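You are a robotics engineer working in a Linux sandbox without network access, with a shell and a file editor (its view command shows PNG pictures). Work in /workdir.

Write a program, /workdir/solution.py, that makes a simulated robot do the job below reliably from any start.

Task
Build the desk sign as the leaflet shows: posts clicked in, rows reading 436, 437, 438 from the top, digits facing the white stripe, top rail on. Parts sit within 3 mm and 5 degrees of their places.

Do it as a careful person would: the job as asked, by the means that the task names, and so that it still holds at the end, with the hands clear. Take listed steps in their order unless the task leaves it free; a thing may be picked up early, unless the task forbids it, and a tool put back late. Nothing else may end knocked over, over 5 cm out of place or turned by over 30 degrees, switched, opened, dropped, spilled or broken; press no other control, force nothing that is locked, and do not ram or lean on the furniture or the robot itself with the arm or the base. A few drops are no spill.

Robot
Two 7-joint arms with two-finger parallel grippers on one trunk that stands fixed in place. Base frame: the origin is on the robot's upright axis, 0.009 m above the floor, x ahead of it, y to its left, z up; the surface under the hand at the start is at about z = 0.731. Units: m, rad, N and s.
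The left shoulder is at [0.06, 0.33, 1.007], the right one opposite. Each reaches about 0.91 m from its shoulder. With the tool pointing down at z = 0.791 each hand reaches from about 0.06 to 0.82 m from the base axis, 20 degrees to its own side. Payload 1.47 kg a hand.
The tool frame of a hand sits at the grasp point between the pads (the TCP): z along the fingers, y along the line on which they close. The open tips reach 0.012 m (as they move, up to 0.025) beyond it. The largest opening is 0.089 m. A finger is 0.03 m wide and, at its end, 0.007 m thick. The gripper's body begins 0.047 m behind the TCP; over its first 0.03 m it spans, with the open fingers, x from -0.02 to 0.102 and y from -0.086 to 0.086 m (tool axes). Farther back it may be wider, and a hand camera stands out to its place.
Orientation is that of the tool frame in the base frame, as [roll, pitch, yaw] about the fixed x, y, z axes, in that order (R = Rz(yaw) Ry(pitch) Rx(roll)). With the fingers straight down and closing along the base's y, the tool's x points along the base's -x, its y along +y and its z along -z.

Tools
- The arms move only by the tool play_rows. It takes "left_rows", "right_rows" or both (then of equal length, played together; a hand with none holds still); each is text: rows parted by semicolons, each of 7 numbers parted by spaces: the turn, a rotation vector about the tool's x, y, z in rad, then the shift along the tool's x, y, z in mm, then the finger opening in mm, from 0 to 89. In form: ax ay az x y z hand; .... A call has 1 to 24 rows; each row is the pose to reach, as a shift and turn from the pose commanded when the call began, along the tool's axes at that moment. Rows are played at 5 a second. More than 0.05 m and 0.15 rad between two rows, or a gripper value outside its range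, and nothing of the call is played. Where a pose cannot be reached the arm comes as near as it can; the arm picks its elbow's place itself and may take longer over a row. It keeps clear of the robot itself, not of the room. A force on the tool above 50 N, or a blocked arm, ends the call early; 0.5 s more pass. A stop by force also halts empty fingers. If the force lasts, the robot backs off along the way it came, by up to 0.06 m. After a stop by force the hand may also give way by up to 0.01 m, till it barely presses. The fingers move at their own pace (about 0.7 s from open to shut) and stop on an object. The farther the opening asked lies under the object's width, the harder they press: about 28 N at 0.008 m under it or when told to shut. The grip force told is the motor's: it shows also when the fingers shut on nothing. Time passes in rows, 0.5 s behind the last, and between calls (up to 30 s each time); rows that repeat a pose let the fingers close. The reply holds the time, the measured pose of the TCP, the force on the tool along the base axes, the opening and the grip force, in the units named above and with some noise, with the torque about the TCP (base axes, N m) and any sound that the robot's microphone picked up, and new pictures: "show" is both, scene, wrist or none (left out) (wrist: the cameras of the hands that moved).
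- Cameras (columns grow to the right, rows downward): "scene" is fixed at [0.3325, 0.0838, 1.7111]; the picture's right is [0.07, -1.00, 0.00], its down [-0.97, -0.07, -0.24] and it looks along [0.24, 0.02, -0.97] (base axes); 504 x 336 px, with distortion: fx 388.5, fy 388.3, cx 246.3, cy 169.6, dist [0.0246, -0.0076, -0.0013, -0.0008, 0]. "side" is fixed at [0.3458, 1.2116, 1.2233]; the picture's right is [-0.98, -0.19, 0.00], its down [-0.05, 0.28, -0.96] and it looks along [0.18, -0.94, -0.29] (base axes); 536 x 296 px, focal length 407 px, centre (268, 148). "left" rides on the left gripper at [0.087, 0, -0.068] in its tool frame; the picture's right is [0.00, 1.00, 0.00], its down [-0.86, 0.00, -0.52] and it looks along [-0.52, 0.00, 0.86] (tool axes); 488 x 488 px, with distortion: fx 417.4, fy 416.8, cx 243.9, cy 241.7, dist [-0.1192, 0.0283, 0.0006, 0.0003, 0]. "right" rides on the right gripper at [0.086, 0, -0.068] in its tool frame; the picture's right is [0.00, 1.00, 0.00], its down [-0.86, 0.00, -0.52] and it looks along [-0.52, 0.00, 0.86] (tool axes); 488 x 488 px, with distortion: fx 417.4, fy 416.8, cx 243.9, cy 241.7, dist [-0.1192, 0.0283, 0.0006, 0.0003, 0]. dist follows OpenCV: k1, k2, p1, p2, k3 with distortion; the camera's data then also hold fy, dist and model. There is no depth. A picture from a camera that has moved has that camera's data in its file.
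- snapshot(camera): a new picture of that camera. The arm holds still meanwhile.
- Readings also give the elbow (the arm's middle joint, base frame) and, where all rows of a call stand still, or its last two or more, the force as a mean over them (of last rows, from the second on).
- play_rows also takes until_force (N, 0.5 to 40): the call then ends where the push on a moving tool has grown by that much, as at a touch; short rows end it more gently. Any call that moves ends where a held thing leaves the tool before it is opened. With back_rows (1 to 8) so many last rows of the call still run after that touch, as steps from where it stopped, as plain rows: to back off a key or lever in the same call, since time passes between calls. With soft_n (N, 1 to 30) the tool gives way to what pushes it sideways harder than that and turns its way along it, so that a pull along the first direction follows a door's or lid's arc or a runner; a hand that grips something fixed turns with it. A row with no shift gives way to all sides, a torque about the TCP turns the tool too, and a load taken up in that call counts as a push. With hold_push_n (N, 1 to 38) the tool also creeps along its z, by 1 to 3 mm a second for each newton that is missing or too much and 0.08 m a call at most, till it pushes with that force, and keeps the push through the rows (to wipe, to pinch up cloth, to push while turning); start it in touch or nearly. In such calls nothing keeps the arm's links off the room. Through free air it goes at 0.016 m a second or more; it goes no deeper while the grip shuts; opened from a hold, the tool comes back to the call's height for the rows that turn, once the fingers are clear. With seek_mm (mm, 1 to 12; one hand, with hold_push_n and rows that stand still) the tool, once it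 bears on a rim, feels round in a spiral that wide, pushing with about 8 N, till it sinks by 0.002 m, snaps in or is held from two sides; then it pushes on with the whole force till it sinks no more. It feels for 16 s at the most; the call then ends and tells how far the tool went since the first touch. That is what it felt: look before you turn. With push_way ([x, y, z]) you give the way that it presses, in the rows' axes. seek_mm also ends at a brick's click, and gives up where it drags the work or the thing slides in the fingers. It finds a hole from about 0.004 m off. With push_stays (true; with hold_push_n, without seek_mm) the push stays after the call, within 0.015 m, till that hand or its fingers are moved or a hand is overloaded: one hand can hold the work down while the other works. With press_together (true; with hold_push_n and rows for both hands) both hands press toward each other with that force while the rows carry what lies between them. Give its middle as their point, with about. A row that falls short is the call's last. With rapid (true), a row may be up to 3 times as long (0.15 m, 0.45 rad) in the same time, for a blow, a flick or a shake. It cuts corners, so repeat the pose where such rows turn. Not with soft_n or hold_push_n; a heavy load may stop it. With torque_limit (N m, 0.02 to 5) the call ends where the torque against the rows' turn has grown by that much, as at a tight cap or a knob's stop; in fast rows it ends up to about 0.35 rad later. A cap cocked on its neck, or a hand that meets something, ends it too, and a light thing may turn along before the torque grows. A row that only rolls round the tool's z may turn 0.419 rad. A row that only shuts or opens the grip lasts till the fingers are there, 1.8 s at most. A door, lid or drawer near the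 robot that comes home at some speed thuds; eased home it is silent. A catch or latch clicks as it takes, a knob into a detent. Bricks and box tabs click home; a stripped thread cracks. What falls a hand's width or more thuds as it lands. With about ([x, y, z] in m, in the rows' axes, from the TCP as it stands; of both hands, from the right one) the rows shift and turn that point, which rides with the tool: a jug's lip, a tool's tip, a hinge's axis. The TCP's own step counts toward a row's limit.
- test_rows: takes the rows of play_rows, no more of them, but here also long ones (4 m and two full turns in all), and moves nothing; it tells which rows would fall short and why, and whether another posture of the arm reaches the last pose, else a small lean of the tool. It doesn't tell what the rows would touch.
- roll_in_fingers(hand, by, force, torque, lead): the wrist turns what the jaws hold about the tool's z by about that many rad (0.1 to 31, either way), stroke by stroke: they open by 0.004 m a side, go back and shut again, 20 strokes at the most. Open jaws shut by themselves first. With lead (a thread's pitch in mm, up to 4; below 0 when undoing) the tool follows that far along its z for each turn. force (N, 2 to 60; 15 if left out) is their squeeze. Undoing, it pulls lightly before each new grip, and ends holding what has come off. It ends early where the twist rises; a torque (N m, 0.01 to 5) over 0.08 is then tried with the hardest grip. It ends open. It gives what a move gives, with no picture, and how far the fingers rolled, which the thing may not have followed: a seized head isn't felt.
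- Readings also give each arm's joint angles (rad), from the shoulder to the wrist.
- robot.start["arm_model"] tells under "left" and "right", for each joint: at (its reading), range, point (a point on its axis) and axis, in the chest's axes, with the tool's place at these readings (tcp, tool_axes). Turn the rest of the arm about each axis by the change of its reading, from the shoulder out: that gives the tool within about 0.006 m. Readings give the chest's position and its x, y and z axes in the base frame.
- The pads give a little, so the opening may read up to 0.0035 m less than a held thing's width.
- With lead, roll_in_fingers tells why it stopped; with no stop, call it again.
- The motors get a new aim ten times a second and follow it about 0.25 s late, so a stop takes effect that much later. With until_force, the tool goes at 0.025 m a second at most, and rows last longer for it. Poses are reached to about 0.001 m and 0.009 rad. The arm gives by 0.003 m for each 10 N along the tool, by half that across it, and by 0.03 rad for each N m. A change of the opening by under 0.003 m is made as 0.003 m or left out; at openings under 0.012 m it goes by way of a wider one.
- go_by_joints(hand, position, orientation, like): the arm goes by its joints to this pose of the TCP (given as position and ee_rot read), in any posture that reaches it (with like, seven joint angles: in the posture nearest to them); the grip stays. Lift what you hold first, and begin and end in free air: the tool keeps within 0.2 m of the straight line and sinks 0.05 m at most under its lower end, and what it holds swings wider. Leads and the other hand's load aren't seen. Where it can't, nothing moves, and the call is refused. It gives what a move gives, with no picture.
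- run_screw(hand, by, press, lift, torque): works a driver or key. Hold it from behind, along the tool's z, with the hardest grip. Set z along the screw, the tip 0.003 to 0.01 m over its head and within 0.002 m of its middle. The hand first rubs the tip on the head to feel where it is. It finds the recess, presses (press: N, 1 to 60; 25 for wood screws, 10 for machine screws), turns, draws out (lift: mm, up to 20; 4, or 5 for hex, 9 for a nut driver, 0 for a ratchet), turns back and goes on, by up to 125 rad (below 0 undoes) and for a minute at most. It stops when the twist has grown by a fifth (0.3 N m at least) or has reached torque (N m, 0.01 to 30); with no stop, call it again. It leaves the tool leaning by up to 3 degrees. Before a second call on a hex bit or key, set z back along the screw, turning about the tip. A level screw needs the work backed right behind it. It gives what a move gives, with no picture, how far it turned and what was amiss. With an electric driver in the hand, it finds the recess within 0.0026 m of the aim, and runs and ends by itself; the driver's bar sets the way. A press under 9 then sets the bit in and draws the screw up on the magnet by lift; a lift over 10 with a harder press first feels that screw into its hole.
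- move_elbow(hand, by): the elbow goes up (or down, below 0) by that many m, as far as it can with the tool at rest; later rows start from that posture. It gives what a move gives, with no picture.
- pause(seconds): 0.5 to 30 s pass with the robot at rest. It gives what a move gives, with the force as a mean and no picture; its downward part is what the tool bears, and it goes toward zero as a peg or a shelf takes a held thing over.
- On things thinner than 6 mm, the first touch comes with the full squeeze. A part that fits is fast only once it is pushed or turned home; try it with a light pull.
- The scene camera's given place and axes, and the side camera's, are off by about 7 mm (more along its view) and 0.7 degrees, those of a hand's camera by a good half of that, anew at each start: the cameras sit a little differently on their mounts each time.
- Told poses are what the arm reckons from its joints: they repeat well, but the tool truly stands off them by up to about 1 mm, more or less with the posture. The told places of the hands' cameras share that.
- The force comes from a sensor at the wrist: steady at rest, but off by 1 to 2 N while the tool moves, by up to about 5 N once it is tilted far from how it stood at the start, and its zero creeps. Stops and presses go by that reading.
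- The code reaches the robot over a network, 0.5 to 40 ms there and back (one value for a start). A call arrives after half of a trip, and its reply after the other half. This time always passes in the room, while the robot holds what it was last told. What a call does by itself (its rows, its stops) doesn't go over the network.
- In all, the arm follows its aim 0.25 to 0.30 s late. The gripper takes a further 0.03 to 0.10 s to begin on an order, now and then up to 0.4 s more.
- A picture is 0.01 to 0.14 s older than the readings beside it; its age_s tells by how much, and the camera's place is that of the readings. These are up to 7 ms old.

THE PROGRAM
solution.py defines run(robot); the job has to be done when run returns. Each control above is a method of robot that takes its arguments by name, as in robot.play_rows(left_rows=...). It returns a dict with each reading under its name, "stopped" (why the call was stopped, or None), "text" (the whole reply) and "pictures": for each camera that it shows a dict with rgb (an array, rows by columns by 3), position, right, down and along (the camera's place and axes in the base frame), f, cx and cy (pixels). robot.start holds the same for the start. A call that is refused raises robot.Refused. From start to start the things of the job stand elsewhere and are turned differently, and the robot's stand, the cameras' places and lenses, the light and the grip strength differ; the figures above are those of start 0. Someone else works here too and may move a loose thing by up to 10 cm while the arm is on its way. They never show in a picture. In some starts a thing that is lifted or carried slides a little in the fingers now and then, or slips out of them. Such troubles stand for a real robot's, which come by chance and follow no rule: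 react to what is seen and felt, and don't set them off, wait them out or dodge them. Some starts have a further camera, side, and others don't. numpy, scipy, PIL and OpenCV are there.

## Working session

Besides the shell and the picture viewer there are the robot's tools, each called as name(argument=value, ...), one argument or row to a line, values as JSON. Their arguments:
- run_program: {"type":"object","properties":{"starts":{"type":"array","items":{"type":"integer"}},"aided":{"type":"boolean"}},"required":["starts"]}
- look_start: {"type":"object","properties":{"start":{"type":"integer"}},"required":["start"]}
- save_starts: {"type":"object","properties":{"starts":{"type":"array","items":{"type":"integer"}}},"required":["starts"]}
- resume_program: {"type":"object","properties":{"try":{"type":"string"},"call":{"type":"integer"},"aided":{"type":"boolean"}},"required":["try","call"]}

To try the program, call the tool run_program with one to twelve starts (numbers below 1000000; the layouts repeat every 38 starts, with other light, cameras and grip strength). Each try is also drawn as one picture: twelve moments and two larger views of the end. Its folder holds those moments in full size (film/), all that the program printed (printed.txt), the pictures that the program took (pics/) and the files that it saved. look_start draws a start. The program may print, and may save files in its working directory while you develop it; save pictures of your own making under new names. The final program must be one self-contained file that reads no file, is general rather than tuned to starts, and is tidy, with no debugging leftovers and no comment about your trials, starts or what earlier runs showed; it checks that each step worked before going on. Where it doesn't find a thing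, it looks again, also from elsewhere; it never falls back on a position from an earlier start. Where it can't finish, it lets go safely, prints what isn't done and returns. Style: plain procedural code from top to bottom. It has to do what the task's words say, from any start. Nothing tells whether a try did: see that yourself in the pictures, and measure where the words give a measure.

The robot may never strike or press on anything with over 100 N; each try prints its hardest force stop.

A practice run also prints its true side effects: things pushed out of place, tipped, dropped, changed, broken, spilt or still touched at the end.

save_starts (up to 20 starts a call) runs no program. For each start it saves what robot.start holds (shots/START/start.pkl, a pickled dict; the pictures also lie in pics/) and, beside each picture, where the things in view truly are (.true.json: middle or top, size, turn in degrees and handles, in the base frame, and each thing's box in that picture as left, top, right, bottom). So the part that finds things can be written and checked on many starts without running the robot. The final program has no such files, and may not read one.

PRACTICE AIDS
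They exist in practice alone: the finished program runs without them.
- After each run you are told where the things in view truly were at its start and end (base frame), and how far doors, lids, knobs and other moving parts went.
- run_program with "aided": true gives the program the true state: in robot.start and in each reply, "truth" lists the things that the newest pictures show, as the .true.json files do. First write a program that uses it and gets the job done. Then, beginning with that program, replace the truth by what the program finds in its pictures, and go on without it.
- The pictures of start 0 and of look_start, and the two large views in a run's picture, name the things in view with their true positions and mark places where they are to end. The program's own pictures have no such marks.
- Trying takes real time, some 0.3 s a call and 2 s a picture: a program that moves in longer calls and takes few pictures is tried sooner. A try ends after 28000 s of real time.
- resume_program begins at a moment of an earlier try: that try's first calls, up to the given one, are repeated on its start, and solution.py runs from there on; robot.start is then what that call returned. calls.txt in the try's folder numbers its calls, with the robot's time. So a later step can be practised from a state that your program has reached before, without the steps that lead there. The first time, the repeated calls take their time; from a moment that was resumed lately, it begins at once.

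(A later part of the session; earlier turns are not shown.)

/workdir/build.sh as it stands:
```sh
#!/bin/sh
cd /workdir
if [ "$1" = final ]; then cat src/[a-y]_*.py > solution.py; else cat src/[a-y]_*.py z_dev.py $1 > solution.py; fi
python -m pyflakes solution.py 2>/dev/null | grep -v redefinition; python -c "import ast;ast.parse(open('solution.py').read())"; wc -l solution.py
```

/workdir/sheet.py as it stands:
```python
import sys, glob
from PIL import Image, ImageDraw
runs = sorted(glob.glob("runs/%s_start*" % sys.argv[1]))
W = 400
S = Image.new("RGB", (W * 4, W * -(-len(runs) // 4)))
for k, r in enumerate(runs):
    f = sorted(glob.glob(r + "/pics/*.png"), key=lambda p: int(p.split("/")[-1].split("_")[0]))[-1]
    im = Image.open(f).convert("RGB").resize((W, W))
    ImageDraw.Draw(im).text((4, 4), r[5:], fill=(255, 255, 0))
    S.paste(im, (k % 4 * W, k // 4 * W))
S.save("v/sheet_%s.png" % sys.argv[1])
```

run_program(
  starts=[70,54,55,60],
  aided=true,
)

```text
start 70: the program ran to its end; ended at 379 s after 179 calls; force stops 0; side effects: none; picture: runs/034_start70/film.png
truly, at the start (base frame, m): number four tile middle [0.579, 0.177, 0.773], turned -89.0 degrees; number three tile middle [0.647, 0.233, 0.773], turned -89.0 degrees; number eight tile middle [0.587, -0.198, 0.773], turned -89.0 degrees; number four tile middle [0.649, 0.124, 0.773], turned -89.0 degrees; number three tile middle [0.586, -0.143, 0.773], turned -89.0 degrees; number seven tile middle [0.656, -0.196, 0.773], turned -89.0 degrees; number four tile middle [0.657, -0.251, 0.773], turned -89.0 degrees; number three tile middle [0.58, 0.123, 0.773], turned -89.0 degrees; number six tile middle [0.648, 0.179, 0.773], turned -89.0 degrees; sign top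 rail middle [0.616, -0.009, 0.762], turned -90.0 degrees; grooved post middle [0.716, 0.203, 0.822], turned -89.0 degrees; grooved post middle [0.717, 0.147, 0.822], turned -89.0 degrees; grooved post middle [0.723, -0.162, 0.822], turned -89.0 degrees; grooved post middle [0.725, -0.218, 0.822], turned -89.0 degrees; number five tile middle [0.655, -0.142, 0.773], turned -89.0 degrees; teal t-shirt middle [0.636, 0.786, 0.747], its own corners (two of the hem, then the upper outer ends) [[0.38, 0.598, 0.746], [0.372, 0.963, 0.747], [0.757, 1.063, 0.748], [0.769, 0.514, 0.748]], the middle of its top edge [0.86, 0.791, 0.746], 100% lying open
truly, at the end (base frame, m): number four tile middle [0.579, 0.177, 0.773], turned -89.0 degrees; number three tile middle [0.647, 0.233, 0.773], turned -89.0 degrees; number eight tile middle [0.587, -0.198, 0.773], turned -89.0 degrees; number four tile middle [0.649, 0.124, 0.773], turned -89.0 degrees; number three tile middle [0.586, -0.143, 0.773], turned -89.0 degrees; number seven tile middle [0.656, -0.196, 0.773], turned -89.0 degrees; number four tile middle [0.657, -0.251, 0.773], turned -89.0 degrees; number three tile middle [0.581, 0.123, 0.773], turned -89.0 degrees; number six tile middle [0.648, 0.179, 0.773], turned -89.0 degrees; sign top rail middle [0.616, -0.009, 0.762], turned -90.0 degrees; grooved post middle [0.702, 0.062, 0.829], turned -88.0 degrees; grooved post middle [0.703, 0.016, 0.829], turned -88.0 degrees; grooved post middle [0.704, -0.031, 0.829], turned -88.0 degrees; grooved post middle [0.705, -0.078, 0.829], turned -89.0 degrees; purple cutting middle [0.551, -0.499, 0.803], turned 171.0 degrees; filler cap middle [0.571, -0.418, 0.754], turned 91.0 degrees
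The sign is built.
t 378.8 calls 179

start 54: the program ran to its end; ended at 362 s after 178 calls; force stops 0; side effects: none; picture: runs/034_start54/film.png
truly, at the start (base frame, m): number four tile middle [0.584, 0.311, 0.774], turned -90.0 degrees; number three tile middle [0.653, 0.366, 0.774], turned -90.0 degrees; number eight tile middle [0.583, -0.066, 0.774], turned -90.0 degrees; number four tile middle [0.653, 0.256, 0.774], turned -90.0 degrees; number three tile middle [0.583, -0.011, 0.774], turned -90.0 degrees; number seven tile middle [0.652, -0.066, 0.774], turned -90.0 degrees; number four tile middle [0.652, -0.121, 0.774], turned -90.0 degrees; number three tile middle [0.584, 0.257, 0.774], turned -90.0 degrees; number six tile middle [0.653, 0.311, 0.774], turned -90.0 degrees; sign top rail middle [0.547, 0.121, 0.762], turned 160.0 degrees; grooved post middle [0.722, 0.335, 0.824], turned -90.0 degrees; grooved post middle [0.722, 0.278, 0.824], turned -90.0 degrees; grooved post middle [0.721, -0.033, 0.824], turned -90.0 degrees; grooved post middle [0.721, -0.09, 0.824], turned -90.0 degrees; filler cap middle [0.562, -0.285, 0.754], turned 90.0 degrees; purple cutting middle [0.551, -0.365, 0.798], turned 170.0 degrees
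truly, at the end (base frame, m): number four tile middle [0.584, 0.311, 0.774], turned -90.0 degrees; number three tile middle [0.653, 0.366, 0.774], turned -90.0 degrees; number eight tile middle [0.583, -0.066, 0.774], turned -90.0 degrees; number four tile middle [0.653, 0.256, 0.774], turned -90.0 degrees; number three tile middle [0.583, -0.011, 0.774], turned -90.0 degrees; number seven tile middle [0.652, -0.066, 0.774], turned -90.0 degrees; number four tile middle [0.652, -0.121, 0.774], turned -90.0 degrees; number three tile middle [0.584, 0.257, 0.774], turned -90.0 degrees; number six tile middle [0.653, 0.311, 0.774], turned -90.0 degrees; sign top rail middle [0.547, 0.121, 0.762], turned 160.0 degrees; grooved post middle [0.705, 0.193, 0.831], turned -90.0 degrees; grooved post middle [0.704, 0.146, 0.831], turned -90.0 degrees; grooved post middle [0.704, 0.099, 0.831], turned -90.0 degrees; grooved post middle [0.704, 0.052, 0.831], turned -90.0 degrees; purple cutting middle [0.551, -0.365, 0.798], turned 170.0 degrees; number two tile middle [0.584, 0.366, 0.774], turned -90.0 degrees
The sign is built.
t 361.5 calls 178

start 55: the program ran to its end; ended at 330 s after 166 calls; force stops 0; side effects: none; picture: runs/034_start55/film.png
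truly, at the start (base frame, m): number four tile middle [0.536, 0.176, 0.77], turned -87.0 degrees; number three tile middle [0.603, 0.235, 0.77], turned -87.0 degrees; number eight tile middle [0.554, -0.208, 0.77], turned -87.0 degrees; number four tile middle [0.609, 0.123, 0.77], turned -87.0 degrees; number three tile middle [0.551, -0.153, 0.77], turned -87.0 degrees; number seven tile middle [0.624, -0.205, 0.77], turned -87.0 degrees; number four tile middle [0.627, -0.261, 0.77], turned -87.0 degrees; number three tile middle [0.539, 0.12, 0.77], turned -87.0 degrees; number six tile middle [0.606, 0.179, 0.77], turned -87.0 degrees; sign top rail middle [0.52, -0.003, 0.759], turned -78.0 degrees; grooved post middle [0.675, 0.206, 0.821], turned -87.0 degrees; grooved post middle [0.678, 0.149, 0.821], turned -87.0 degrees; grooved post middle [0.693, -0.168, 0.821], turned -87.0 degrees; grooved post middle [0.695, -0.226, 0.821], turned -87.0 degrees; number five tile middle [0.621, -0.149, 0.77], turned -87.0 degrees; number two tile middle [0.533, 0.232, 0.77], turned -87.0 degrees
truly, at the end (base frame, m): number four tile middle [0.536, 0.176, 0.77], turned -87.0 degrees; number three tile middle [0.604, 0.235, 0.77], turned -87.0 degrees; number eight tile middle [0.554, -0.208, 0.77], turned -87.0 degrees; number four tile middle [0.609, 0.123, 0.77], turned -87.0 degrees; number three tile middle [0.551, -0.153, 0.77], turned -87.0 degrees; number seven tile middle [0.624, -0.205, 0.77], turned -87.0 degrees; number four tile middle [0.627, -0.261, 0.77], turned -87.0 degrees; number three tile middle [0.539, 0.12, 0.77], turned -87.0 degrees; number six tile middle [0.606, 0.179, 0.77], turned -87.0 degrees; sign top rail middle [0.52,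 -0.003, 0.759], turned -78.0 degrees; grooved post middle [0.665, 0.062, 0.828], turned -87.0 degrees; grooved post middle [0.667, 0.013, 0.828], turned -87.0 degrees; grooved post middle [0.669, -0.035, 0.828], turned -88.0 degrees; grooved post middle [0.671, -0.083, 0.828], turned -87.0 degrees; purple cutting middle [0.53, -0.505, 0.798], turned 173.0 degrees; filler cap middle [0.544, -0.424, 0.75], turned 93.0 degrees
The sign is built.
t 329.5 calls 166

start 60: the program ran to its end; ended at 374 s after 183 calls; force stops 0; side effects: none; picture: runs/034_start60/film.png
truly, at the start (base frame, m): number four tile middle [0.54, 0.275, 0.763], turned -90.0 degrees; number three tile middle [0.614, 0.333, 0.763], turned -90.0 degrees; number eight tile middle [0.541, -0.13, 0.763], turned -90.0 degrees; number four tile middle [0.614, 0.216, 0.763], turned -90.0 degrees; number three tile middle [0.541, -0.071, 0.763], turned -90.0 degrees; number seven tile middle [0.615, -0.13, 0.763], turned -90.0 degrees; number four tile middle [0.615, -0.188, 0.763], turned -90.0 degrees; number three tile middle [0.541, 0.216, 0.763], turned -90.0 degrees; number six tile middle [0.614, 0.275, 0.763], turned -90.0 degrees; sign top rail middle [0.547, 0.072, 0.75], turned -90.0 degrees; grooved post middle [0.688, 0.3, 0.816], turned -90.0 degrees; grooved post middle [0.688, 0.24, 0.816], turned -90.0 degrees; grooved post middle [0.689, -0.094, 0.816], turned -90.0 degrees; grooved post middle [0.689, -0.155, 0.816], turned -90.0 degrees; number two tile middle [0.54, 0.333, 0.763], turned -90.0 degrees; number five tile middle [0.615, -0.071, 0.763], turned -90.0 degrees
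truly, at the end (base frame, m): number four tile middle [0.541, 0.275, 0.763], turned -90.0 degrees; number three tile middle [0.614, 0.333, 0.763], turned -90.0 degrees; number eight tile middle [0.541, -0.13, 0.763], turned -90.0 degrees; number four tile middle [0.614, 0.216, 0.763], turned -90.0 degrees; number three tile middle [0.541, -0.071, 0.763], turned -90.0 degrees; number seven tile middle [0.615, -0.13, 0.763], turned -90.0 degrees; number four tile middle [0.615, -0.188, 0.763], turned -90.0 degrees; number three tile middle [0.541, 0.216, 0.763], turned -90.0 degrees; number six tile middle [0.614, 0.275, 0.763], turned -90.0 degrees; sign top rail middle [0.547, 0.072, 0.75], turned -90.0 degrees; grooved post middle [0.67, 0.149, 0.823], turned -90.0 degrees; grooved post middle [0.67, 0.098, 0.823], turned -90.0 degrees; grooved post middle [0.671, 0.047, 0.823], turned -90.0 degrees; grooved post middle [0.671, -0.003, 0.823], turned -89.0 degrees; purple cutting middle [0.515, -0.415, 0.785], turned 170.0 degrees; green cutting middle [0.579, -0.415, 0.785], turned 90.0 degrees
The sign is built.
t 373.8 calls 183
```

```bash
cd /workdir && cat > presslog.py <<'EOF'
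import sys, glob, re
for f in sorted(glob.glob("runs/%s_start*/log.txt" % sys.argv[1])):
    on = False
    for l in open(f):
        if ">press" in l: on = True; out = []
        elif "<press" in l:
            on = False; print(f[5:16], " ".join(out), "|", re.sub(r"np.float64\([^)]*\)", "w", l.split("<press")[1].split("cpu")[0]).strip())
        elif on and " step " in l:
            v = re.findall(r"\[([^\]]*)\]", l)[1].split(); out.append("%d" % round(float(v[2])))
        elif on and "left the tool" in l: out.append("L")
        elif on and "snap" in l: out.append("S")
EOF
python presslog.py 034
```

```text
034_start54 4 7 13 14 17 20 24 S 25 L 0 | clicked True gaps [0.003, 0.088] tilts [4, 32]
034_start54 4 7 11 12 L 0 0 | clicked True gaps [0.003, 0.088] tilts [5, 42]
034_start54 4 7 10 13 15 17 20 S 24 L 0 | clicked True gaps [0.003, 0.088] tilts [8, 50]
034_start54 4 7 10 13 14 17 20 S 24 L 0 | clicked True gaps [0.003, w] tilts [12, 0]
034_start55 4 7 10 13 16 S 19 L 0 | clicked True gaps [0.003, 0.088] tilts [8, 0]
034_start55 3 7 10 12 15 18 S 21 L 0 | clicked True gaps [0.003, 0.088] tilts [4, 39]
034_start55 4 7 9 12 16 S 19 L 0 | clicked True gaps [0.088, 0.003] tilts [0, 8]
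034_start55 4 7 9 12 S 15 L 0 | clicked True gaps [0.088, 0.003] tilts [39, 4]
034_start60 4 7 10 14 16 S 19 0 | clicked True gaps [0.0, 0.088] tilts [0, 41]
034_start60 3 7 10 13 16 S 18 0 | clicked True gaps [0.0, 0.088] tilts [0, 39]
034_start60 3 7 9 16 L 2 5 6 10 16 15 20 S 22 -1 | clicked True gaps [0.003, w] tilts [5, 0]
034_start60 3 6 9 L 3 5 6 10 15 S 16 0 | clicked True gaps [0.088, 0.003] tilts [0, 9]
034_start70 3 6 9 11 13 16 S 20 L 0 | clicked True gaps [0.003, 0.088] tilts [16, 39]
034_start70 4 7 10 13 S 16 L 0 | clicked True gaps [0.003, 0.088] tilts [12, 39]
034_start70 4 5 9 11 14 17 19 22 S 26 0 | clicked True gaps [0.088, 0.003] tilts [58, 12]
034_start70 4 7 8 12 S 15 L 0 | clicked True gaps [0.088, 0.003] tilts [58, 8]
```

```bash
cd /workdir && grep -n "snap" runs/034_start54/log.txt | cut -c1-220; ./build.sh final; cmp solution.py final_v32.py && echo same
```

```text
28: 169.5 c70     reply ['heard: snap'] [-0.6  1.  25.3] [0.4 0.1 0.1]
50: 218.4 c100     reply ['heard: snap', 'stopped in row 1 (left hand): the held thing left the tool; the commanded pose is now the measured one'] [-0.2  0.1  0.4] [0.8 0.2 0.5]
75: 279.4 c136     reply ['heard: snap'] [-4.8  1.8 24.1] [0.7 0.1 0.2]
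100: 348.8 c173     reply ['heard: snap'] [-2.9  1.8 24. ] [ 0.4 -0.5  0.2]
1917 solution.py
same
```

run_program(
  starts=[1026,1027,1028,1029,1030,1031,1032,1033,1034,1035,1036,1037],
)

```text
start 1026: the program ran to its end; ended at 954 s after 452 calls; force stops 0; side effects: none; picture: runs/035_start1026/film.png
truly, at the start (base frame, m): number four tile middle [0.547, 0.296, 0.76], turned -93.0 degrees; number three tile middle [0.619, 0.349, 0.76], turned -93.0 degrees; number eight tile middle [0.528, -0.086, 0.76], turned -93.0 degrees; number four tile middle [0.614, 0.238, 0.76], turned -93.0 degrees; number three tile middle [0.531, -0.031, 0.76], turned -93.0 degrees; number seven tile middle [0.598, -0.09, 0.76], turned -93.0 degrees; number four tile middle [0.595, -0.145, 0.76], turned -93.0 degrees; number three tile middle [0.544, 0.241, 0.76], turned -93.0 degrees; number six tile middle [0.617, 0.293, 0.76], turned -93.0 degrees; sign top rail middle [0.514, 0.089, 0.748], turned 88.0 degrees; grooved post middle [0.688, 0.314, 0.81], turned -93.0 degrees; grooved post middle [0.685, 0.256, 0.81], turned -93.0 degrees; grooved post middle [0.669, -0.059, 0.81], turned -93.0 degrees; grooved post middle [0.667, -0.117, 0.81], turned -93.0 degrees; number two tile middle [0.549, 0.352, 0.76], turned -93.0 degrees; sign parts board middle [0.602, 0.102, 0.743], turned -93.0 degrees
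truly, at the end (base frame, m): number four tile middle [0.662, 0.147, 0.819], turned -93.0 degrees; number three tile middle [0.66, 0.099, 0.858], turned -93.0 degrees; number eight tile middle [0.658, 0.052, 0.781], turned -93.0 degrees; number four tile middle [0.663, 0.147, 0.781], turned -93.0 degrees; number three tile middle [0.66, 0.099, 0.781], turned -93.0 degrees; number seven tile middle [0.657, 0.051, 0.819], turned -93.0 degrees; number four tile middle [0.663, 0.147, 0.858], turned -93.0 degrees; number three tile middle [0.66, 0.099, 0.819], turned -93.0 degrees; number six tile middle [0.658, 0.052, 0.858], turned -93.0 degrees; sign top rail middle [0.66, 0.099, 0.885], turned 87.0 degrees; grooved post middle [0.663, 0.171, 0.817], turned -93.0 degrees; grooved post middle [0.661, 0.123, 0.817], turned -93.0 degrees; grooved post middle [0.659, 0.075, 0.817], turned -93.0 degrees; grooved post middle [0.657, 0.027, 0.817], turned -92.0 degrees; purple cutting middle [0.478, -0.38, 0.787], turned 167.0 degrees; green cutting middle [0.545, -0.383, 0.787], turned 87.0 degrees
The sign is built.

start 1027: the program ran to its end; ended at 950 s after 433 calls; force stops 0; side effects: none; picture: runs/035_start1027/film.png
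truly, at the start (base frame, m): number four tile middle [0.542, 0.287, 0.763], turned -89.0 degrees; number three tile middle [0.619, 0.351, 0.763], turned -89.0 degrees; number eight tile middle [0.552, -0.144, 0.763], turned -89.0 degrees; number four tile middle [0.622, 0.226, 0.763], turned -89.0 degrees; number three tile middle [0.55, -0.082, 0.763], turned -89.0 degrees; number seven tile middle [0.63, -0.142, 0.763], turned -89.0 degrees; number four tile middle [0.632, -0.205, 0.763], turned -89.0 degrees; number three tile middle [0.543, 0.224, 0.763], turned -89.0 degrees; number six tile middle [0.621, 0.288, 0.763], turned -89.0 degrees; sign top rail middle [0.599, 0.057, 0.75], turned -82.0 degrees; grooved post middle [0.699, 0.317, 0.819], turned -89.0 degrees; grooved post middle [0.7, 0.252, 0.819], turned -89.0 degrees; grooved post middle [0.708, -0.103, 0.819], turned -89.0 degrees; grooved post middle [0.709, -0.167, 0.819], turned -89.0 degrees; number two tile middle [0.541, 0.349, 0.763], turned -89.0 degrees; number five tile middle [0.629, -0.08, 0.763], turned -89.0 degrees
truly, at the end (base frame, m): number four tile middle [0.684, 0.129, 0.83], turned -89.0 degrees; number three tile middle [0.685, 0.075, 0.873], turned -88.0 degrees; number eight tile middle [0.686, 0.021, 0.787], turned -88.0 degrees; number four tile middle [0.684, 0.129, 0.787], turned -89.0 degrees; number three tile middle [0.684, 0.075, 0.83], turned -89.0 degrees; number seven tile middle [0.686, 0.02, 0.83], turned -88.0 degrees; number four tile middle [0.683, 0.128, 0.873], turned -88.0 degrees; number three tile middle [0.685, 0.075, 0.787], turned -89.0 degrees; number six tile middle [0.686, 0.021, 0.873], turned -89.0 degrees; sign top rail middle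 [0.685, 0.074, 0.904], turned -89.0 degrees; grooved post middle [0.683, 0.155, 0.827], turned -88.0 degrees; grooved post middle [0.684, 0.101, 0.827], turned -89.0 degrees; grooved post middle [0.685, 0.048, 0.827], turned -89.0 degrees; grooved post middle [0.687, -0.006, 0.827], turned -89.0 degrees; purple cutting middle [0.527, -0.417, 0.788], turned 171.0 degrees; number two tile middle [0.541, 0.349, 0.763], turned -89.0 degrees
The sign is built.

start 1028: the program ran to its end; ended at 1019 s after 444 calls; force stops 0; side effects: none; picture: runs/035_start1028/film.png
truly, at the start (base frame, m): number four tile middle [0.581, 0.344, 0.776], turned -84.0 degrees; number three tile middle [0.651, 0.414, 0.776], turned -84.0 degrees; number eight tile middle [0.628, -0.079, 0.776], turned -84.0 degrees; number four tile middle [0.665, 0.291, 0.776], turned -84.0 degrees; number three tile middle [0.621, -0.018, 0.776], turned -84.0 degrees; number seven tile middle [0.705, -0.071, 0.776], turned -84.0 degrees; number four tile middle [0.712, -0.132, 0.776], turned -84.0 degrees; number three tile middle [0.588, 0.283, 0.776], turned -84.0 degrees; number six tile middle [0.658, 0.353, 0.776], turned -84.0 degrees; sign top rail middle [0.603, 0.179, 0.763], turned -170.0 degrees; grooved post middle [0.732, 0.388, 0.832], turned -84.0 degrees; grooved post middle [0.739, 0.324, 0.832], turned -84.0 degrees; grooved post middle [0.779, -0.025, 0.832], turned -84.0 degrees; grooved post middle [0.786, -0.089, 0.832], turned -84.0 degrees; number two tile middle [0.574, 0.405, 0.776], turned -84.0 degrees
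truly, at the end (base frame, m): number four tile middle [0.735, 0.2, 0.842], turned -84.0 degrees; number three tile middle [0.74, 0.147, 0.884], turned -83.0 degrees; number eight tile middle [0.746, 0.094, 0.799], turned -84.0 degrees; number four tile middle [0.734, 0.2, 0.799], turned -84.0 degrees; number three tile middle [0.74, 0.147, 0.799], turned -84.0 degrees; number seven tile middle [0.746, 0.094, 0.842], turned -83.0 degrees; number four tile middle [0.734, 0.2, 0.884], turned -83.0 degrees; number three tile middle [0.74, 0.148, 0.842], turned -84.0 degrees; number six tile middle [0.746, 0.094, 0.884], turned -83.0 degrees; sign top rail middle [0.74, 0.148, 0.915], turned 96.0 degrees; grooved post middle [0.731, 0.227, 0.839], turned -83.0 degrees; grooved post middle [0.737, 0.174, 0.839], turned -83.0 degrees; grooved post middle [0.743, 0.121, 0.839], turned -84.0 degrees; grooved post middle [0.749, 0.068, 0.839], turned -84.0 degrees; number two tile middle [0.574, 0.405, 0.776], turned -84.0 degrees
The sign is built.

start 1029: the program ran to its end; ended at 1048 s after 478 calls; force stops 0; side effects: none; picture: runs/035_start1029/film.png
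truly, at the start (base frame, m): number four tile middle [0.572, 0.302, 0.779], turned -94.0 degrees; number three tile middle [0.649, 0.355, 0.779], turned -94.0 degrees; number eight tile middle [0.546, -0.101, 0.779], turned -94.0 degrees; number four tile middle [0.642, 0.238, 0.779], turned -94.0 degrees; number three tile middle [0.549, -0.043, 0.779], turned -94.0 degrees; number seven tile middle [0.619, -0.106, 0.779], turned -94.0 degrees; number four tile middle [0.615, -0.164, 0.779], turned -94.0 degrees; number three tile middle [0.568, 0.243, 0.779], turned -94.0 degrees; number six tile middle [0.646, 0.297, 0.779], turned -94.0 degrees; sign top rail middle [0.58, -0.162, 0.767], turned -91.0 degrees; grooved post middle [0.721, 0.317, 0.832], turned -94.0 degrees; grooved post middle [0.717, 0.257, 0.832], turned -94.0 degrees; grooved post middle [0.695, -0.075, 0.832], turned -94.0 degrees; grooved post middle [0.691, -0.136, 0.832], turned -94.0 degrees; number two tile middle [0.576, 0.36, 0.779], turned -94.0 degrees; filler cap middle [0.516, -0.305, 0.758], turned 86.0 degrees
truly, at the end (base frame, m): number four tile middle [0.691, 0.142, 0.842], turned -94.0 degrees; number three tile middle [0.688, 0.092, 0.882], turned -94.0 degrees; number eight tile middle [0.685, 0.041, 0.802], turned -94.0 degrees; number four tile middle [0.691, 0.142, 0.802], turned -94.0 degrees; number three tile middle [0.688, 0.091, 0.842], turned -93.0 degrees; number seven tile middle [0.685, 0.041, 0.842], turned -94.0 degrees; number four tile middle [0.691, 0.142, 0.882], turned -94.0 degrees; number three tile middle [0.688, 0.092, 0.802], turned -94.0 degrees; number six tile middle [0.684, 0.042, 0.882], turned -94.0 degrees; sign top rail middle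 [0.688, 0.092, 0.912], turned -94.0 degrees; grooved post middle [0.693, 0.167, 0.839], turned -94.0 degrees; grooved post middle [0.69, 0.117, 0.839], turned -94.0 degrees; grooved post middle [0.686, 0.067, 0.839], turned -93.0 degrees; grooved post middle [0.683, 0.016, 0.839], turned -94.0 degrees; purple cutting middle [0.492, -0.384, 0.806], turned 166.0 degrees; green cutting middle [0.561, -0.388, 0.806], turned 86.0 degrees
post 1: it slipped out of the fingers
The sign is built.

start 1030: the program ran to its end; ended at 1022 s after 454 calls; force stops 0; side effects: none; picture: runs/035_start1030/film.png
truly, at the start (base frame, m): number four tile middle [0.596, 0.27, 0.767], turned -97.0 degrees; number three tile middle [0.68, 0.322, 0.767], turned -97.0 degrees; number eight tile middle [0.547, -0.151, 0.767], turned -97.0 degrees; number four tile middle [0.666, 0.2, 0.767], turned -97.0 degrees; number three tile middle [0.554, -0.09, 0.767], turned -97.0 degrees; number seven tile middle [0.624, -0.16, 0.767], turned -97.0 degrees; number four tile middle [0.617, -0.221, 0.767], turned -97.0 degrees; number three tile middle [0.589, 0.209, 0.767], turned -97.0 degrees; number six tile middle [0.673, 0.261, 0.767], turned -97.0 degrees; sign top rail middle [0.578, 0.059, 0.754], turned -97.0 degrees; grooved post middle [0.753, 0.278, 0.823], turned -97.0 degrees; grooved post middle [0.745, 0.215, 0.823], turned -97.0 degrees; grooved post middle [0.705, -0.132, 0.823], turned -97.0 degrees; grooved post middle [0.697, -0.195, 0.823], turned -97.0 degrees; purple cutting middle [0.49, -0.422, 0.789], turned 163.0 degrees; number two tile middle [0.603, 0.331, 0.767], turned -97.0 degrees
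truly, at the end (base frame, m): number four tile middle [0.712, 0.096, 0.833], turned -97.0 degrees; number three tile middle [0.706, 0.043, 0.875], turned -96.0 degrees; number eight tile middle [0.7, -0.009, 0.791], turned -97.0 degrees; number four tile middle [0.712, 0.096, 0.791], turned -97.0 degrees; number three tile middle [0.707, 0.043, 0.833], turned -97.0 degrees; number seven tile middle [0.7, -0.009, 0.833], turned -96.0 degrees; number four tile middle [0.713, 0.096, 0.875], turned -97.0 degrees; number three tile middle [0.706, 0.043, 0.791], turned -97.0 degrees; number six tile middle [0.7, -0.009, 0.875], turned -97.0 degrees; sign top rail middle [0.706, 0.043, 0.906], turned -97.0 degrees; grooved post middle [0.716, 0.123, 0.83], turned -97.0 degrees; grooved post middle [0.709, 0.07, 0.83], turned -97.0 degrees; grooved post middle [0.703, 0.017, 0.83], turned -97.0 degrees; grooved post middle [0.697, -0.035, 0.83], turned -97.0 degrees; purple cutting middle [0.49, -0.422, 0.789], turned 163.0 degrees; green cutting middle [0.554, -0.429, 0.789], turned 83.0 degrees
The sign is built.

start 1031: the program ran to its end; ended at 1020 s after 452 calls; force stops 0; side effects: none; picture: runs/035_start1031/film.png
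truly, at the start (base frame, m): number four tile middle [0.602, 0.247, 0.772], turned -92.0 degrees; number three tile middle [0.676, 0.301, 0.772], turned -92.0 degrees; number eight tile middle [0.588, -0.145, 0.772], turned -92.0 degrees; number four tile middle [0.672, 0.187, 0.772], turned -92.0 degrees; number three tile middle [0.59, -0.088, 0.772], turned -92.0 degrees; number seven tile middle [0.659, -0.147, 0.772], turned -92.0 degrees; number four tile middle [0.657, -0.204, 0.772], turned -92.0 degrees; number three tile middle [0.6, 0.19, 0.772], turned -92.0 degrees; number six tile middle [0.674, 0.244, 0.772], turned -92.0 degrees; sign top rail middle [0.601, 0.051, 0.761], turned -92.0 degrees; grooved post middle [0.746, 0.266, 0.824], turned -92.0 degrees; grooved post middle [0.744, 0.207, 0.824], turned -92.0 degrees; grooved post middle [0.732, -0.116, 0.824], turned -92.0 degrees; grooved post middle [0.73, -0.174, 0.824], turned -92.0 degrees; number two tile middle [0.604, 0.304, 0.772], turned -92.0 degrees; number five tile middle [0.661, -0.091, 0.772], turned -92.0 degrees
truly, at the end (base frame, m): number four tile middle [0.723, 0.096, 0.833], turned -92.0 degrees; number three tile middle [0.721, 0.046, 0.872], turned -92.0 degrees; number eight tile middle [0.719, -0.003, 0.794], turned -92.0 degrees; number four tile middle [0.723, 0.095, 0.794], turned -93.0 degrees; number three tile middle [0.721, 0.047, 0.794], turned -93.0 degrees; number seven tile middle [0.719, -0.003, 0.833], turned -92.0 degrees; number four tile middle [0.723, 0.095, 0.872], turned -92.0 degrees; number three tile middle [0.72, 0.046, 0.833], turned -92.0 degrees; number six tile middle [0.719, -0.003, 0.872], turned -92.0 degrees; sign top rail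 middle [0.72, 0.047, 0.901], turned -92.0 degrees; grooved post middle [0.723, 0.12, 0.831], turned -92.0 degrees; grooved post middle [0.722, 0.071, 0.831], turned -93.0 degrees; grooved post middle [0.72, 0.022, 0.831], turned -92.0 degrees; grooved post middle [0.718, -0.027, 0.831], turned -92.0 degrees; purple cutting middle [0.548, -0.435, 0.796], turned 168.0 degrees; green cutting middle [0.612, -0.437, 0.796], turned 88.0 degrees
The sign is built.

start 1032: the program ran to its end; ended at 920 s after 439 calls; force stops 0; side effects: none; picture: runs/035_start1032/film.png
truly, at the start (base frame, m): number four tile middle [0.467, 0.254, 0.777], turned -83.0 degrees; number three tile middle [0.535, 0.322, 0.777], turned -83.0 degrees; number eight tile middle [0.515, -0.154, 0.777], turned -83.0 degrees; number four tile middle [0.549, 0.204, 0.777], turned -83.0 degrees; number three tile middle [0.508, -0.095, 0.777], turned -83.0 degrees; number seven tile middle [0.59, -0.146, 0.777], turned -83.0 degrees; number four tile middle [0.597, -0.205, 0.777], turned -83.0 degrees; number three tile middle [0.474, 0.195, 0.777], turned -83.0 degrees; number six tile middle [0.542, 0.263, 0.777], turned -83.0 degrees; sign top rail middle [0.475, 0.061, 0.765], turned 64.0 degrees; grooved post middle [0.614, 0.297, 0.831], turned -83.0 degrees; grooved post middle [0.621, 0.236, 0.831], turned -83.0 degrees; grooved post middle [0.66, -0.101, 0.831], turned -83.0 degrees; grooved post middle [0.667, -0.163, 0.831], turned -83.0 degrees; number two tile middle [0.46, 0.314, 0.777], turned -83.0 degrees; number five tile middle [0.583, -0.086, 0.777], turned -83.0 degrees
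truly, at the end (base frame, m): number four tile middle [0.616, 0.116, 0.841], turned -83.0 degrees; number three tile middle [0.622, 0.065, 0.882], turned -83.0 degrees; number eight tile middle [0.628, 0.014, 0.8], turned -83.0 degrees; number four tile middle [0.616, 0.116, 0.8], turned -83.0 degrees; number three tile middle [0.622, 0.065, 0.8], turned -83.0 degrees; number seven tile middle [0.628, 0.014, 0.841], turned -83.0 degrees; number four tile middle [0.616, 0.117, 0.882], turned -83.0 degrees; number three tile middle [0.623, 0.065, 0.841], turned -83.0 degrees; number six tile middle [0.628, 0.014, 0.882], turned -83.0 degrees; sign top rail middle [0.622, 0.066, 0.912], turned 96.0 degrees; grooved post middle [0.613, 0.142, 0.839], turned -84.0 degrees; grooved post middle [0.619, 0.091, 0.839], turned -83.0 degrees; grooved post middle [0.625, 0.04, 0.839], turned -83.0 degrees; grooved post middle [0.631, -0.011, 0.839], turned -83.0 degrees; purple cutting middle [0.522, -0.437, 0.799], turned 177.0 degrees; number two tile middle [0.46, 0.314, 0.777], turned -83.0 degrees
The sign is built.

start 1033: the program ran to its end; ended at 937 s after 453 calls; force stops 0; side effects: none; picture: runs/035_start1033/film.png
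truly, at the start (base frame, m): number four tile middle [0.563, 0.264, 0.778], turned -94.0 degrees; number three tile middle [0.636, 0.314, 0.778], turned -94.0 degrees; number eight tile middle [0.537, -0.112, 0.778], turned -94.0 degrees; number four tile middle [0.628, 0.205, 0.778], turned -94.0 degrees; number three tile middle [0.541, -0.057, 0.778], turned -94.0 degrees; number seven tile middle [0.606, -0.117, 0.778], turned -94.0 degrees; number four tile middle [0.602, -0.171, 0.778], turned -94.0 degrees; number three tile middle [0.56, 0.21, 0.778], turned -94.0 degrees; number six tile middle [0.632, 0.26, 0.778], turned -94.0 degrees; sign top rail middle [0.528, 0.057, 0.767], turned 167.0 degrees; grooved post middle [0.702, 0.278, 0.828], turned -94.0 degrees; grooved post middle [0.698, 0.222, 0.828], turned -94.0 degrees; grooved post middle [0.677, -0.088, 0.828], turned -94.0 degrees; grooved post middle [0.673, -0.145, 0.828], turned -94.0 degrees; number two tile middle [0.567, 0.319, 0.778], turned -94.0 degrees; sign parts board middle [0.614, 0.072, 0.762], turned -94.0 degrees
truly, at the end (base frame, m): number four tile middle [0.674, 0.115, 0.837], turned -95.0 degrees; number three tile middle [0.671, 0.068, 0.874], turned -94.0 degrees; number eight tile middle [0.667, 0.021, 0.799], turned -93.0 degrees; number four tile middle [0.674, 0.115, 0.799], turned -94.0 degrees; number three tile middle [0.671, 0.068, 0.837], turned -94.0 degrees; number seven tile middle [0.667, 0.021, 0.837], turned -93.0 degrees; number four tile middle [0.674, 0.115, 0.874], turned -94.0 degrees; number three tile middle [0.671, 0.068, 0.799], turned -94.0 degrees; number six tile middle [0.667, 0.021, 0.874], turned -94.0 degrees; sign top rail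 middle [0.671, 0.068, 0.902], turned 86.0 degrees; grooved post middle [0.676, 0.139, 0.834], turned -94.0 degrees; grooved post middle [0.672, 0.092, 0.834], turned -95.0 degrees; grooved post middle [0.669, 0.045, 0.834], turned -94.0 degrees; grooved post middle [0.666, -0.003, 0.834], turned -94.0 degrees; purple cutting middle [0.486, -0.408, 0.802], turned 166.0 degrees; green cutting middle [0.549, -0.412, 0.802], turned 86.0 degrees
The sign is built.

start 1034: the program ran to its end; ended at 1075 s after 463 calls; force stops 0; side effects: none; picture: runs/035_start1034/film.png
truly, at the start (base frame, m): number four tile middle [0.593, 0.204, 0.778], turned -96.0 degrees; number three tile middle [0.671, 0.252, 0.778], turned -96.0 degrees; number eight tile middle [0.55, -0.187, 0.778], turned -96.0 degrees; number four tile middle [0.658, 0.139, 0.778], turned -96.0 degrees; number three tile middle [0.556, -0.13, 0.778], turned -96.0 degrees; number seven tile middle [0.621, -0.195, 0.778], turned -96.0 degrees; number four tile middle [0.615, -0.251, 0.778], turned -96.0 degrees; number three tile middle [0.587, 0.147, 0.778], turned -96.0 degrees; number six tile middle [0.665, 0.196, 0.778], turned -96.0 degrees; sign top rail middle [0.759, -0.022, 0.757], turned 86.0 degrees; grooved post middle [0.739, 0.212, 0.83], turned -96.0 degrees; grooved post middle [0.732, 0.154, 0.83], turned -96.0 degrees; grooved post middle [0.696, -0.168, 0.83], turned -96.0 degrees; grooved post middle [0.69, -0.227, 0.83], turned -96.0 degrees; number two tile middle [0.6, 0.26, 0.778], turned -96.0 degrees; filler cap middle [0.509, -0.394, 0.757], turned 84.0 degrees
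truly, at the end (base frame, m): number four tile middle [0.702, 0.043, 0.839], turned -96.0 degrees; number three tile middle [0.697, -0.006, 0.878], turned -96.0 degrees; number eight tile middle [0.691, -0.055, 0.8], turned -96.0 degrees; number four tile middle [0.702, 0.043, 0.8], turned -96.0 degrees; number three tile middle [0.697, -0.005, 0.839], turned -97.0 degrees; number seven tile middle [0.691, -0.055, 0.839], turned -96.0 degrees; number four tile middle [0.702, 0.044, 0.878], turned -96.0 degrees; number three tile middle [0.697, -0.005, 0.8], turned -96.0 degrees; number six tile middle [0.691, -0.055, 0.878], turned -97.0 degrees; sign top rail middle [0.697, -0.005, 0.907], turned 84.0 degrees; grooved post middle [0.705, 0.068, 0.837], turned -96.0 degrees; grooved post middle [0.7, 0.019, 0.837], turned -96.0 degrees; grooved post middle [0.694, -0.03, 0.837], turned -97.0 degrees; grooved post middle [0.689, -0.079, 0.837], turned -96.0 degrees; purple cutting middle [0.483, -0.472, 0.805], turned 164.0 degrees; green cutting middle [0.551, -0.48, 0.805], turned 84.0 degrees
the 3 of 438: it slipped out of the fingers
The sign is built.

start 1035: the program ran to its end; ended at 1049 s after 450 calls; force stops 0; side effects: none; picture: runs/035_start1035/film.png
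truly, at the start (base frame, m): number four tile middle [0.554, 0.36, 0.773], turned -86.0 degrees; number three tile middle [0.624, 0.424, 0.773], turned -86.0 degrees; number eight tile middle [0.581, -0.045, 0.773], turned -86.0 degrees; number four tile middle [0.632, 0.306, 0.773], turned -86.0 degrees; number three tile middle [0.577, 0.014, 0.773], turned -86.0 degrees; number seven tile middle [0.655, -0.04, 0.773], turned -86.0 degrees; number four tile middle [0.659, -0.099, 0.773], turned -86.0 degrees; number three tile middle [0.558, 0.301, 0.773], turned -86.0 degrees; number six tile middle [0.628, 0.365, 0.773], turned -86.0 degrees; sign top rail middle [0.569, 0.125, 0.761], turned 154.0 degrees; grooved post middle [0.7, 0.395, 0.827], turned -86.0 degrees; grooved post middle [0.704, 0.335, 0.827], turned -86.0 degrees; grooved post middle [0.727, 0.0, 0.827], turned -86.0 degrees; grooved post middle [0.731, -0.061, 0.827], turned -86.0 degrees; number two tile middle [0.55, 0.419, 0.773], turned -86.0 degrees; number five tile middle [0.651, 0.019, 0.773], turned -86.0 degrees
truly, at the end (base frame, m): number four tile middle [0.694, 0.217, 0.837], turned -86.0 degrees; number three tile middle [0.698, 0.166, 0.877], turned -86.0 degrees; number eight tile middle [0.7, 0.115, 0.796], turned -86.0 degrees; number four tile middle [0.694, 0.217, 0.796], turned -86.0 degrees; number three tile middle [0.697, 0.167, 0.837], turned -86.0 degrees; number seven tile middle [0.701, 0.115, 0.837], turned -86.0 degrees; number four tile middle [0.693, 0.216, 0.877], turned -86.0 degrees; number three tile middle [0.697, 0.166, 0.796], turned -86.0 degrees; number six tile middle [0.7, 0.115, 0.877], turned -86.0 degrees; sign top rail middle [0.698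, 0.167, 0.907], turned 94.0 degrees; grooved post middle [0.692, 0.242, 0.834], turned -86.0 degrees; grooved post middle [0.695, 0.192, 0.834], turned -86.0 degrees; grooved post middle [0.699, 0.141, 0.834], turned -86.0 degrees; grooved post middle [0.702, 0.09, 0.834], turned -86.0 degrees; number two tile middle [0.55, 0.419, 0.773], turned -86.0 degrees; purple cutting middle [0.574, -0.331, 0.795], turned 174.0 degrees
The sign is built.

start 1036: the program ran to its end; ended at 911 s after 433 calls; force stops 0; side effects: none; picture: runs/035_start1036/film.png
truly, at the start (base frame, m): number four tile middle [0.494, 0.191, 0.766], turned -86.0 degrees; number three tile middle [0.558, 0.25, 0.766], turned -86.0 degrees; number eight tile middle [0.521, -0.185, 0.766], turned -86.0 degrees; number four tile middle [0.566, 0.141, 0.766], turned -86.0 degrees; number three tile middle [0.517, -0.131, 0.766], turned -86.0 degrees; number seven tile middle [0.59, -0.18, 0.766], turned -86.0 degrees; number four tile middle [0.594, -0.235, 0.766], turned -86.0 degrees; number three tile middle [0.498, 0.136, 0.766], turned -86.0 degrees; number six tile middle [0.562, 0.196, 0.766], turned -86.0 degrees; sign top rail middle [0.488, 0.038, 0.755], turned 28.0 degrees; grooved post middle [0.629, 0.224, 0.816], turned -86.0 degrees; grooved post middle [0.633, 0.168, 0.816], turned -86.0 degrees; grooved post middle [0.656, -0.142, 0.816], turned -86.0 degrees; grooved post middle [0.66, -0.199, 0.816], turned -86.0 degrees; number two tile middle [0.49, 0.245, 0.766], turned -86.0 degrees; number five tile middle [0.586, -0.126, 0.766], turned -86.0 degrees
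truly, at the end (base frame, m): number four tile middle [0.624, 0.058, 0.825], turned -86.0 degrees; number three tile middle [0.628, 0.012, 0.862], turned -86.0 degrees; number eight tile middle [0.632, -0.036, 0.787], turned -86.0 degrees; number four tile middle [0.624, 0.059, 0.787], turned -86.0 degrees; number three tile middle [0.627, 0.012, 0.825], turned -86.0 degrees; number seven tile middle [0.631, -0.035, 0.825], turned -86.0 degrees; number four tile middle [0.625, 0.059, 0.862], turned -86.0 degrees; number three tile middle [0.627, 0.012, 0.787], turned -86.0 degrees; number six tile middle [0.631, -0.036, 0.862], turned -86.0 degrees; sign top rail middle [0.628, 0.011, 0.89], turned 94.0 degrees; grooved post middle [0.623, 0.082, 0.822], turned -86.0 degrees; grooved post middle [0.626, 0.035, 0.822], turned -86.0 degrees; grooved post middle [0.629, -0.012, 0.822], turned -86.0 degrees; grooved post middle [0.633, -0.059, 0.822], turned -86.0 degrees; purple cutting middle [0.508, -0.486, 0.792], turned 174.0 degrees; filler cap middle [0.516, -0.405, 0.746], turned 94.0 degrees
The sign is built.

start 1037: the program ran to its end; ended at 955 s after 425 calls; force stops 0; side effects: none; picture: runs/035_start1037/film.png
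truly, at the start (base frame, m): number four tile middle [0.569, 0.3, 0.772], turned -84.0 degrees; number three tile middle [0.631, 0.363, 0.772], turned -84.0 degrees; number eight tile middle [0.611, -0.077, 0.772], turned -84.0 degrees; number four tile middle [0.644, 0.254, 0.772], turned -84.0 degrees; number three tile middle [0.605, -0.022, 0.772], turned -84.0 degrees; number seven tile middle [0.68, -0.069, 0.772], turned -84.0 degrees; number four tile middle [0.687, -0.124, 0.772], turned -84.0 degrees; number three tile middle [0.575, 0.246, 0.772], turned -84.0 degrees; number six tile middle [0.637, 0.308, 0.772], turned -84.0 degrees; sign top rail middle [0.514, 0.318, 0.751], turned -80.0 degrees; grooved post middle [0.704, 0.34, 0.822], turned -84.0 degrees; grooved post middle [0.71, 0.283, 0.822], turned -84.0 degrees; grooved post middle [0.745, -0.028, 0.822], turned -84.0 degrees; grooved post middle [0.752, -0.085, 0.822], turned -84.0 degrees; number two tile middle [0.562, 0.355, 0.772], turned -84.0 degrees; number five tile middle [0.674, -0.014, 0.772], turned -84.0 degrees
truly, at the end (base frame, m): number four tile middle [0.705, 0.172, 0.831], turned -83.0 degrees; number three tile middle [0.711, 0.126, 0.869], turned -83.0 degrees; number eight tile middle [0.716, 0.079, 0.793], turned -83.0 degrees; number four tile middle [0.705, 0.172, 0.793], turned -84.0 degrees; number three tile middle [0.711, 0.125, 0.831], turned -84.0 degrees; number seven tile middle [0.717, 0.078, 0.831], turned -84.0 degrees; number four tile middle [0.706, 0.173, 0.869], turned -84.0 degrees; number three tile middle [0.711, 0.125, 0.793], turned -83.0 degrees; number six tile middle [0.716, 0.078, 0.869], turned -84.0 degrees; sign top rail middle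 [0.711, 0.126, 0.897], turned -84.0 degrees; grooved post middle [0.703, 0.196, 0.829], turned -83.0 degrees; grooved post middle [0.708, 0.149, 0.829], turned -83.0 degrees; grooved post middle [0.714, 0.102, 0.829], turned -84.0 degrees; grooved post middle [0.719, 0.055, 0.829], turned -83.0 degrees; number two tile middle [0.562, 0.355, 0.772], turned -84.0 degrees; purple cutting middle [0.611, -0.377, 0.798], turned 176.0 degrees
The sign is built.
```

```bash
cd /workdir && sed -i 's/^W = 400/W = 300/; s/\.resize((W, W))/.resize((W, W)).rotate(180)/' sheet.py && python sheet.py 035
```

```text
(no output)
```

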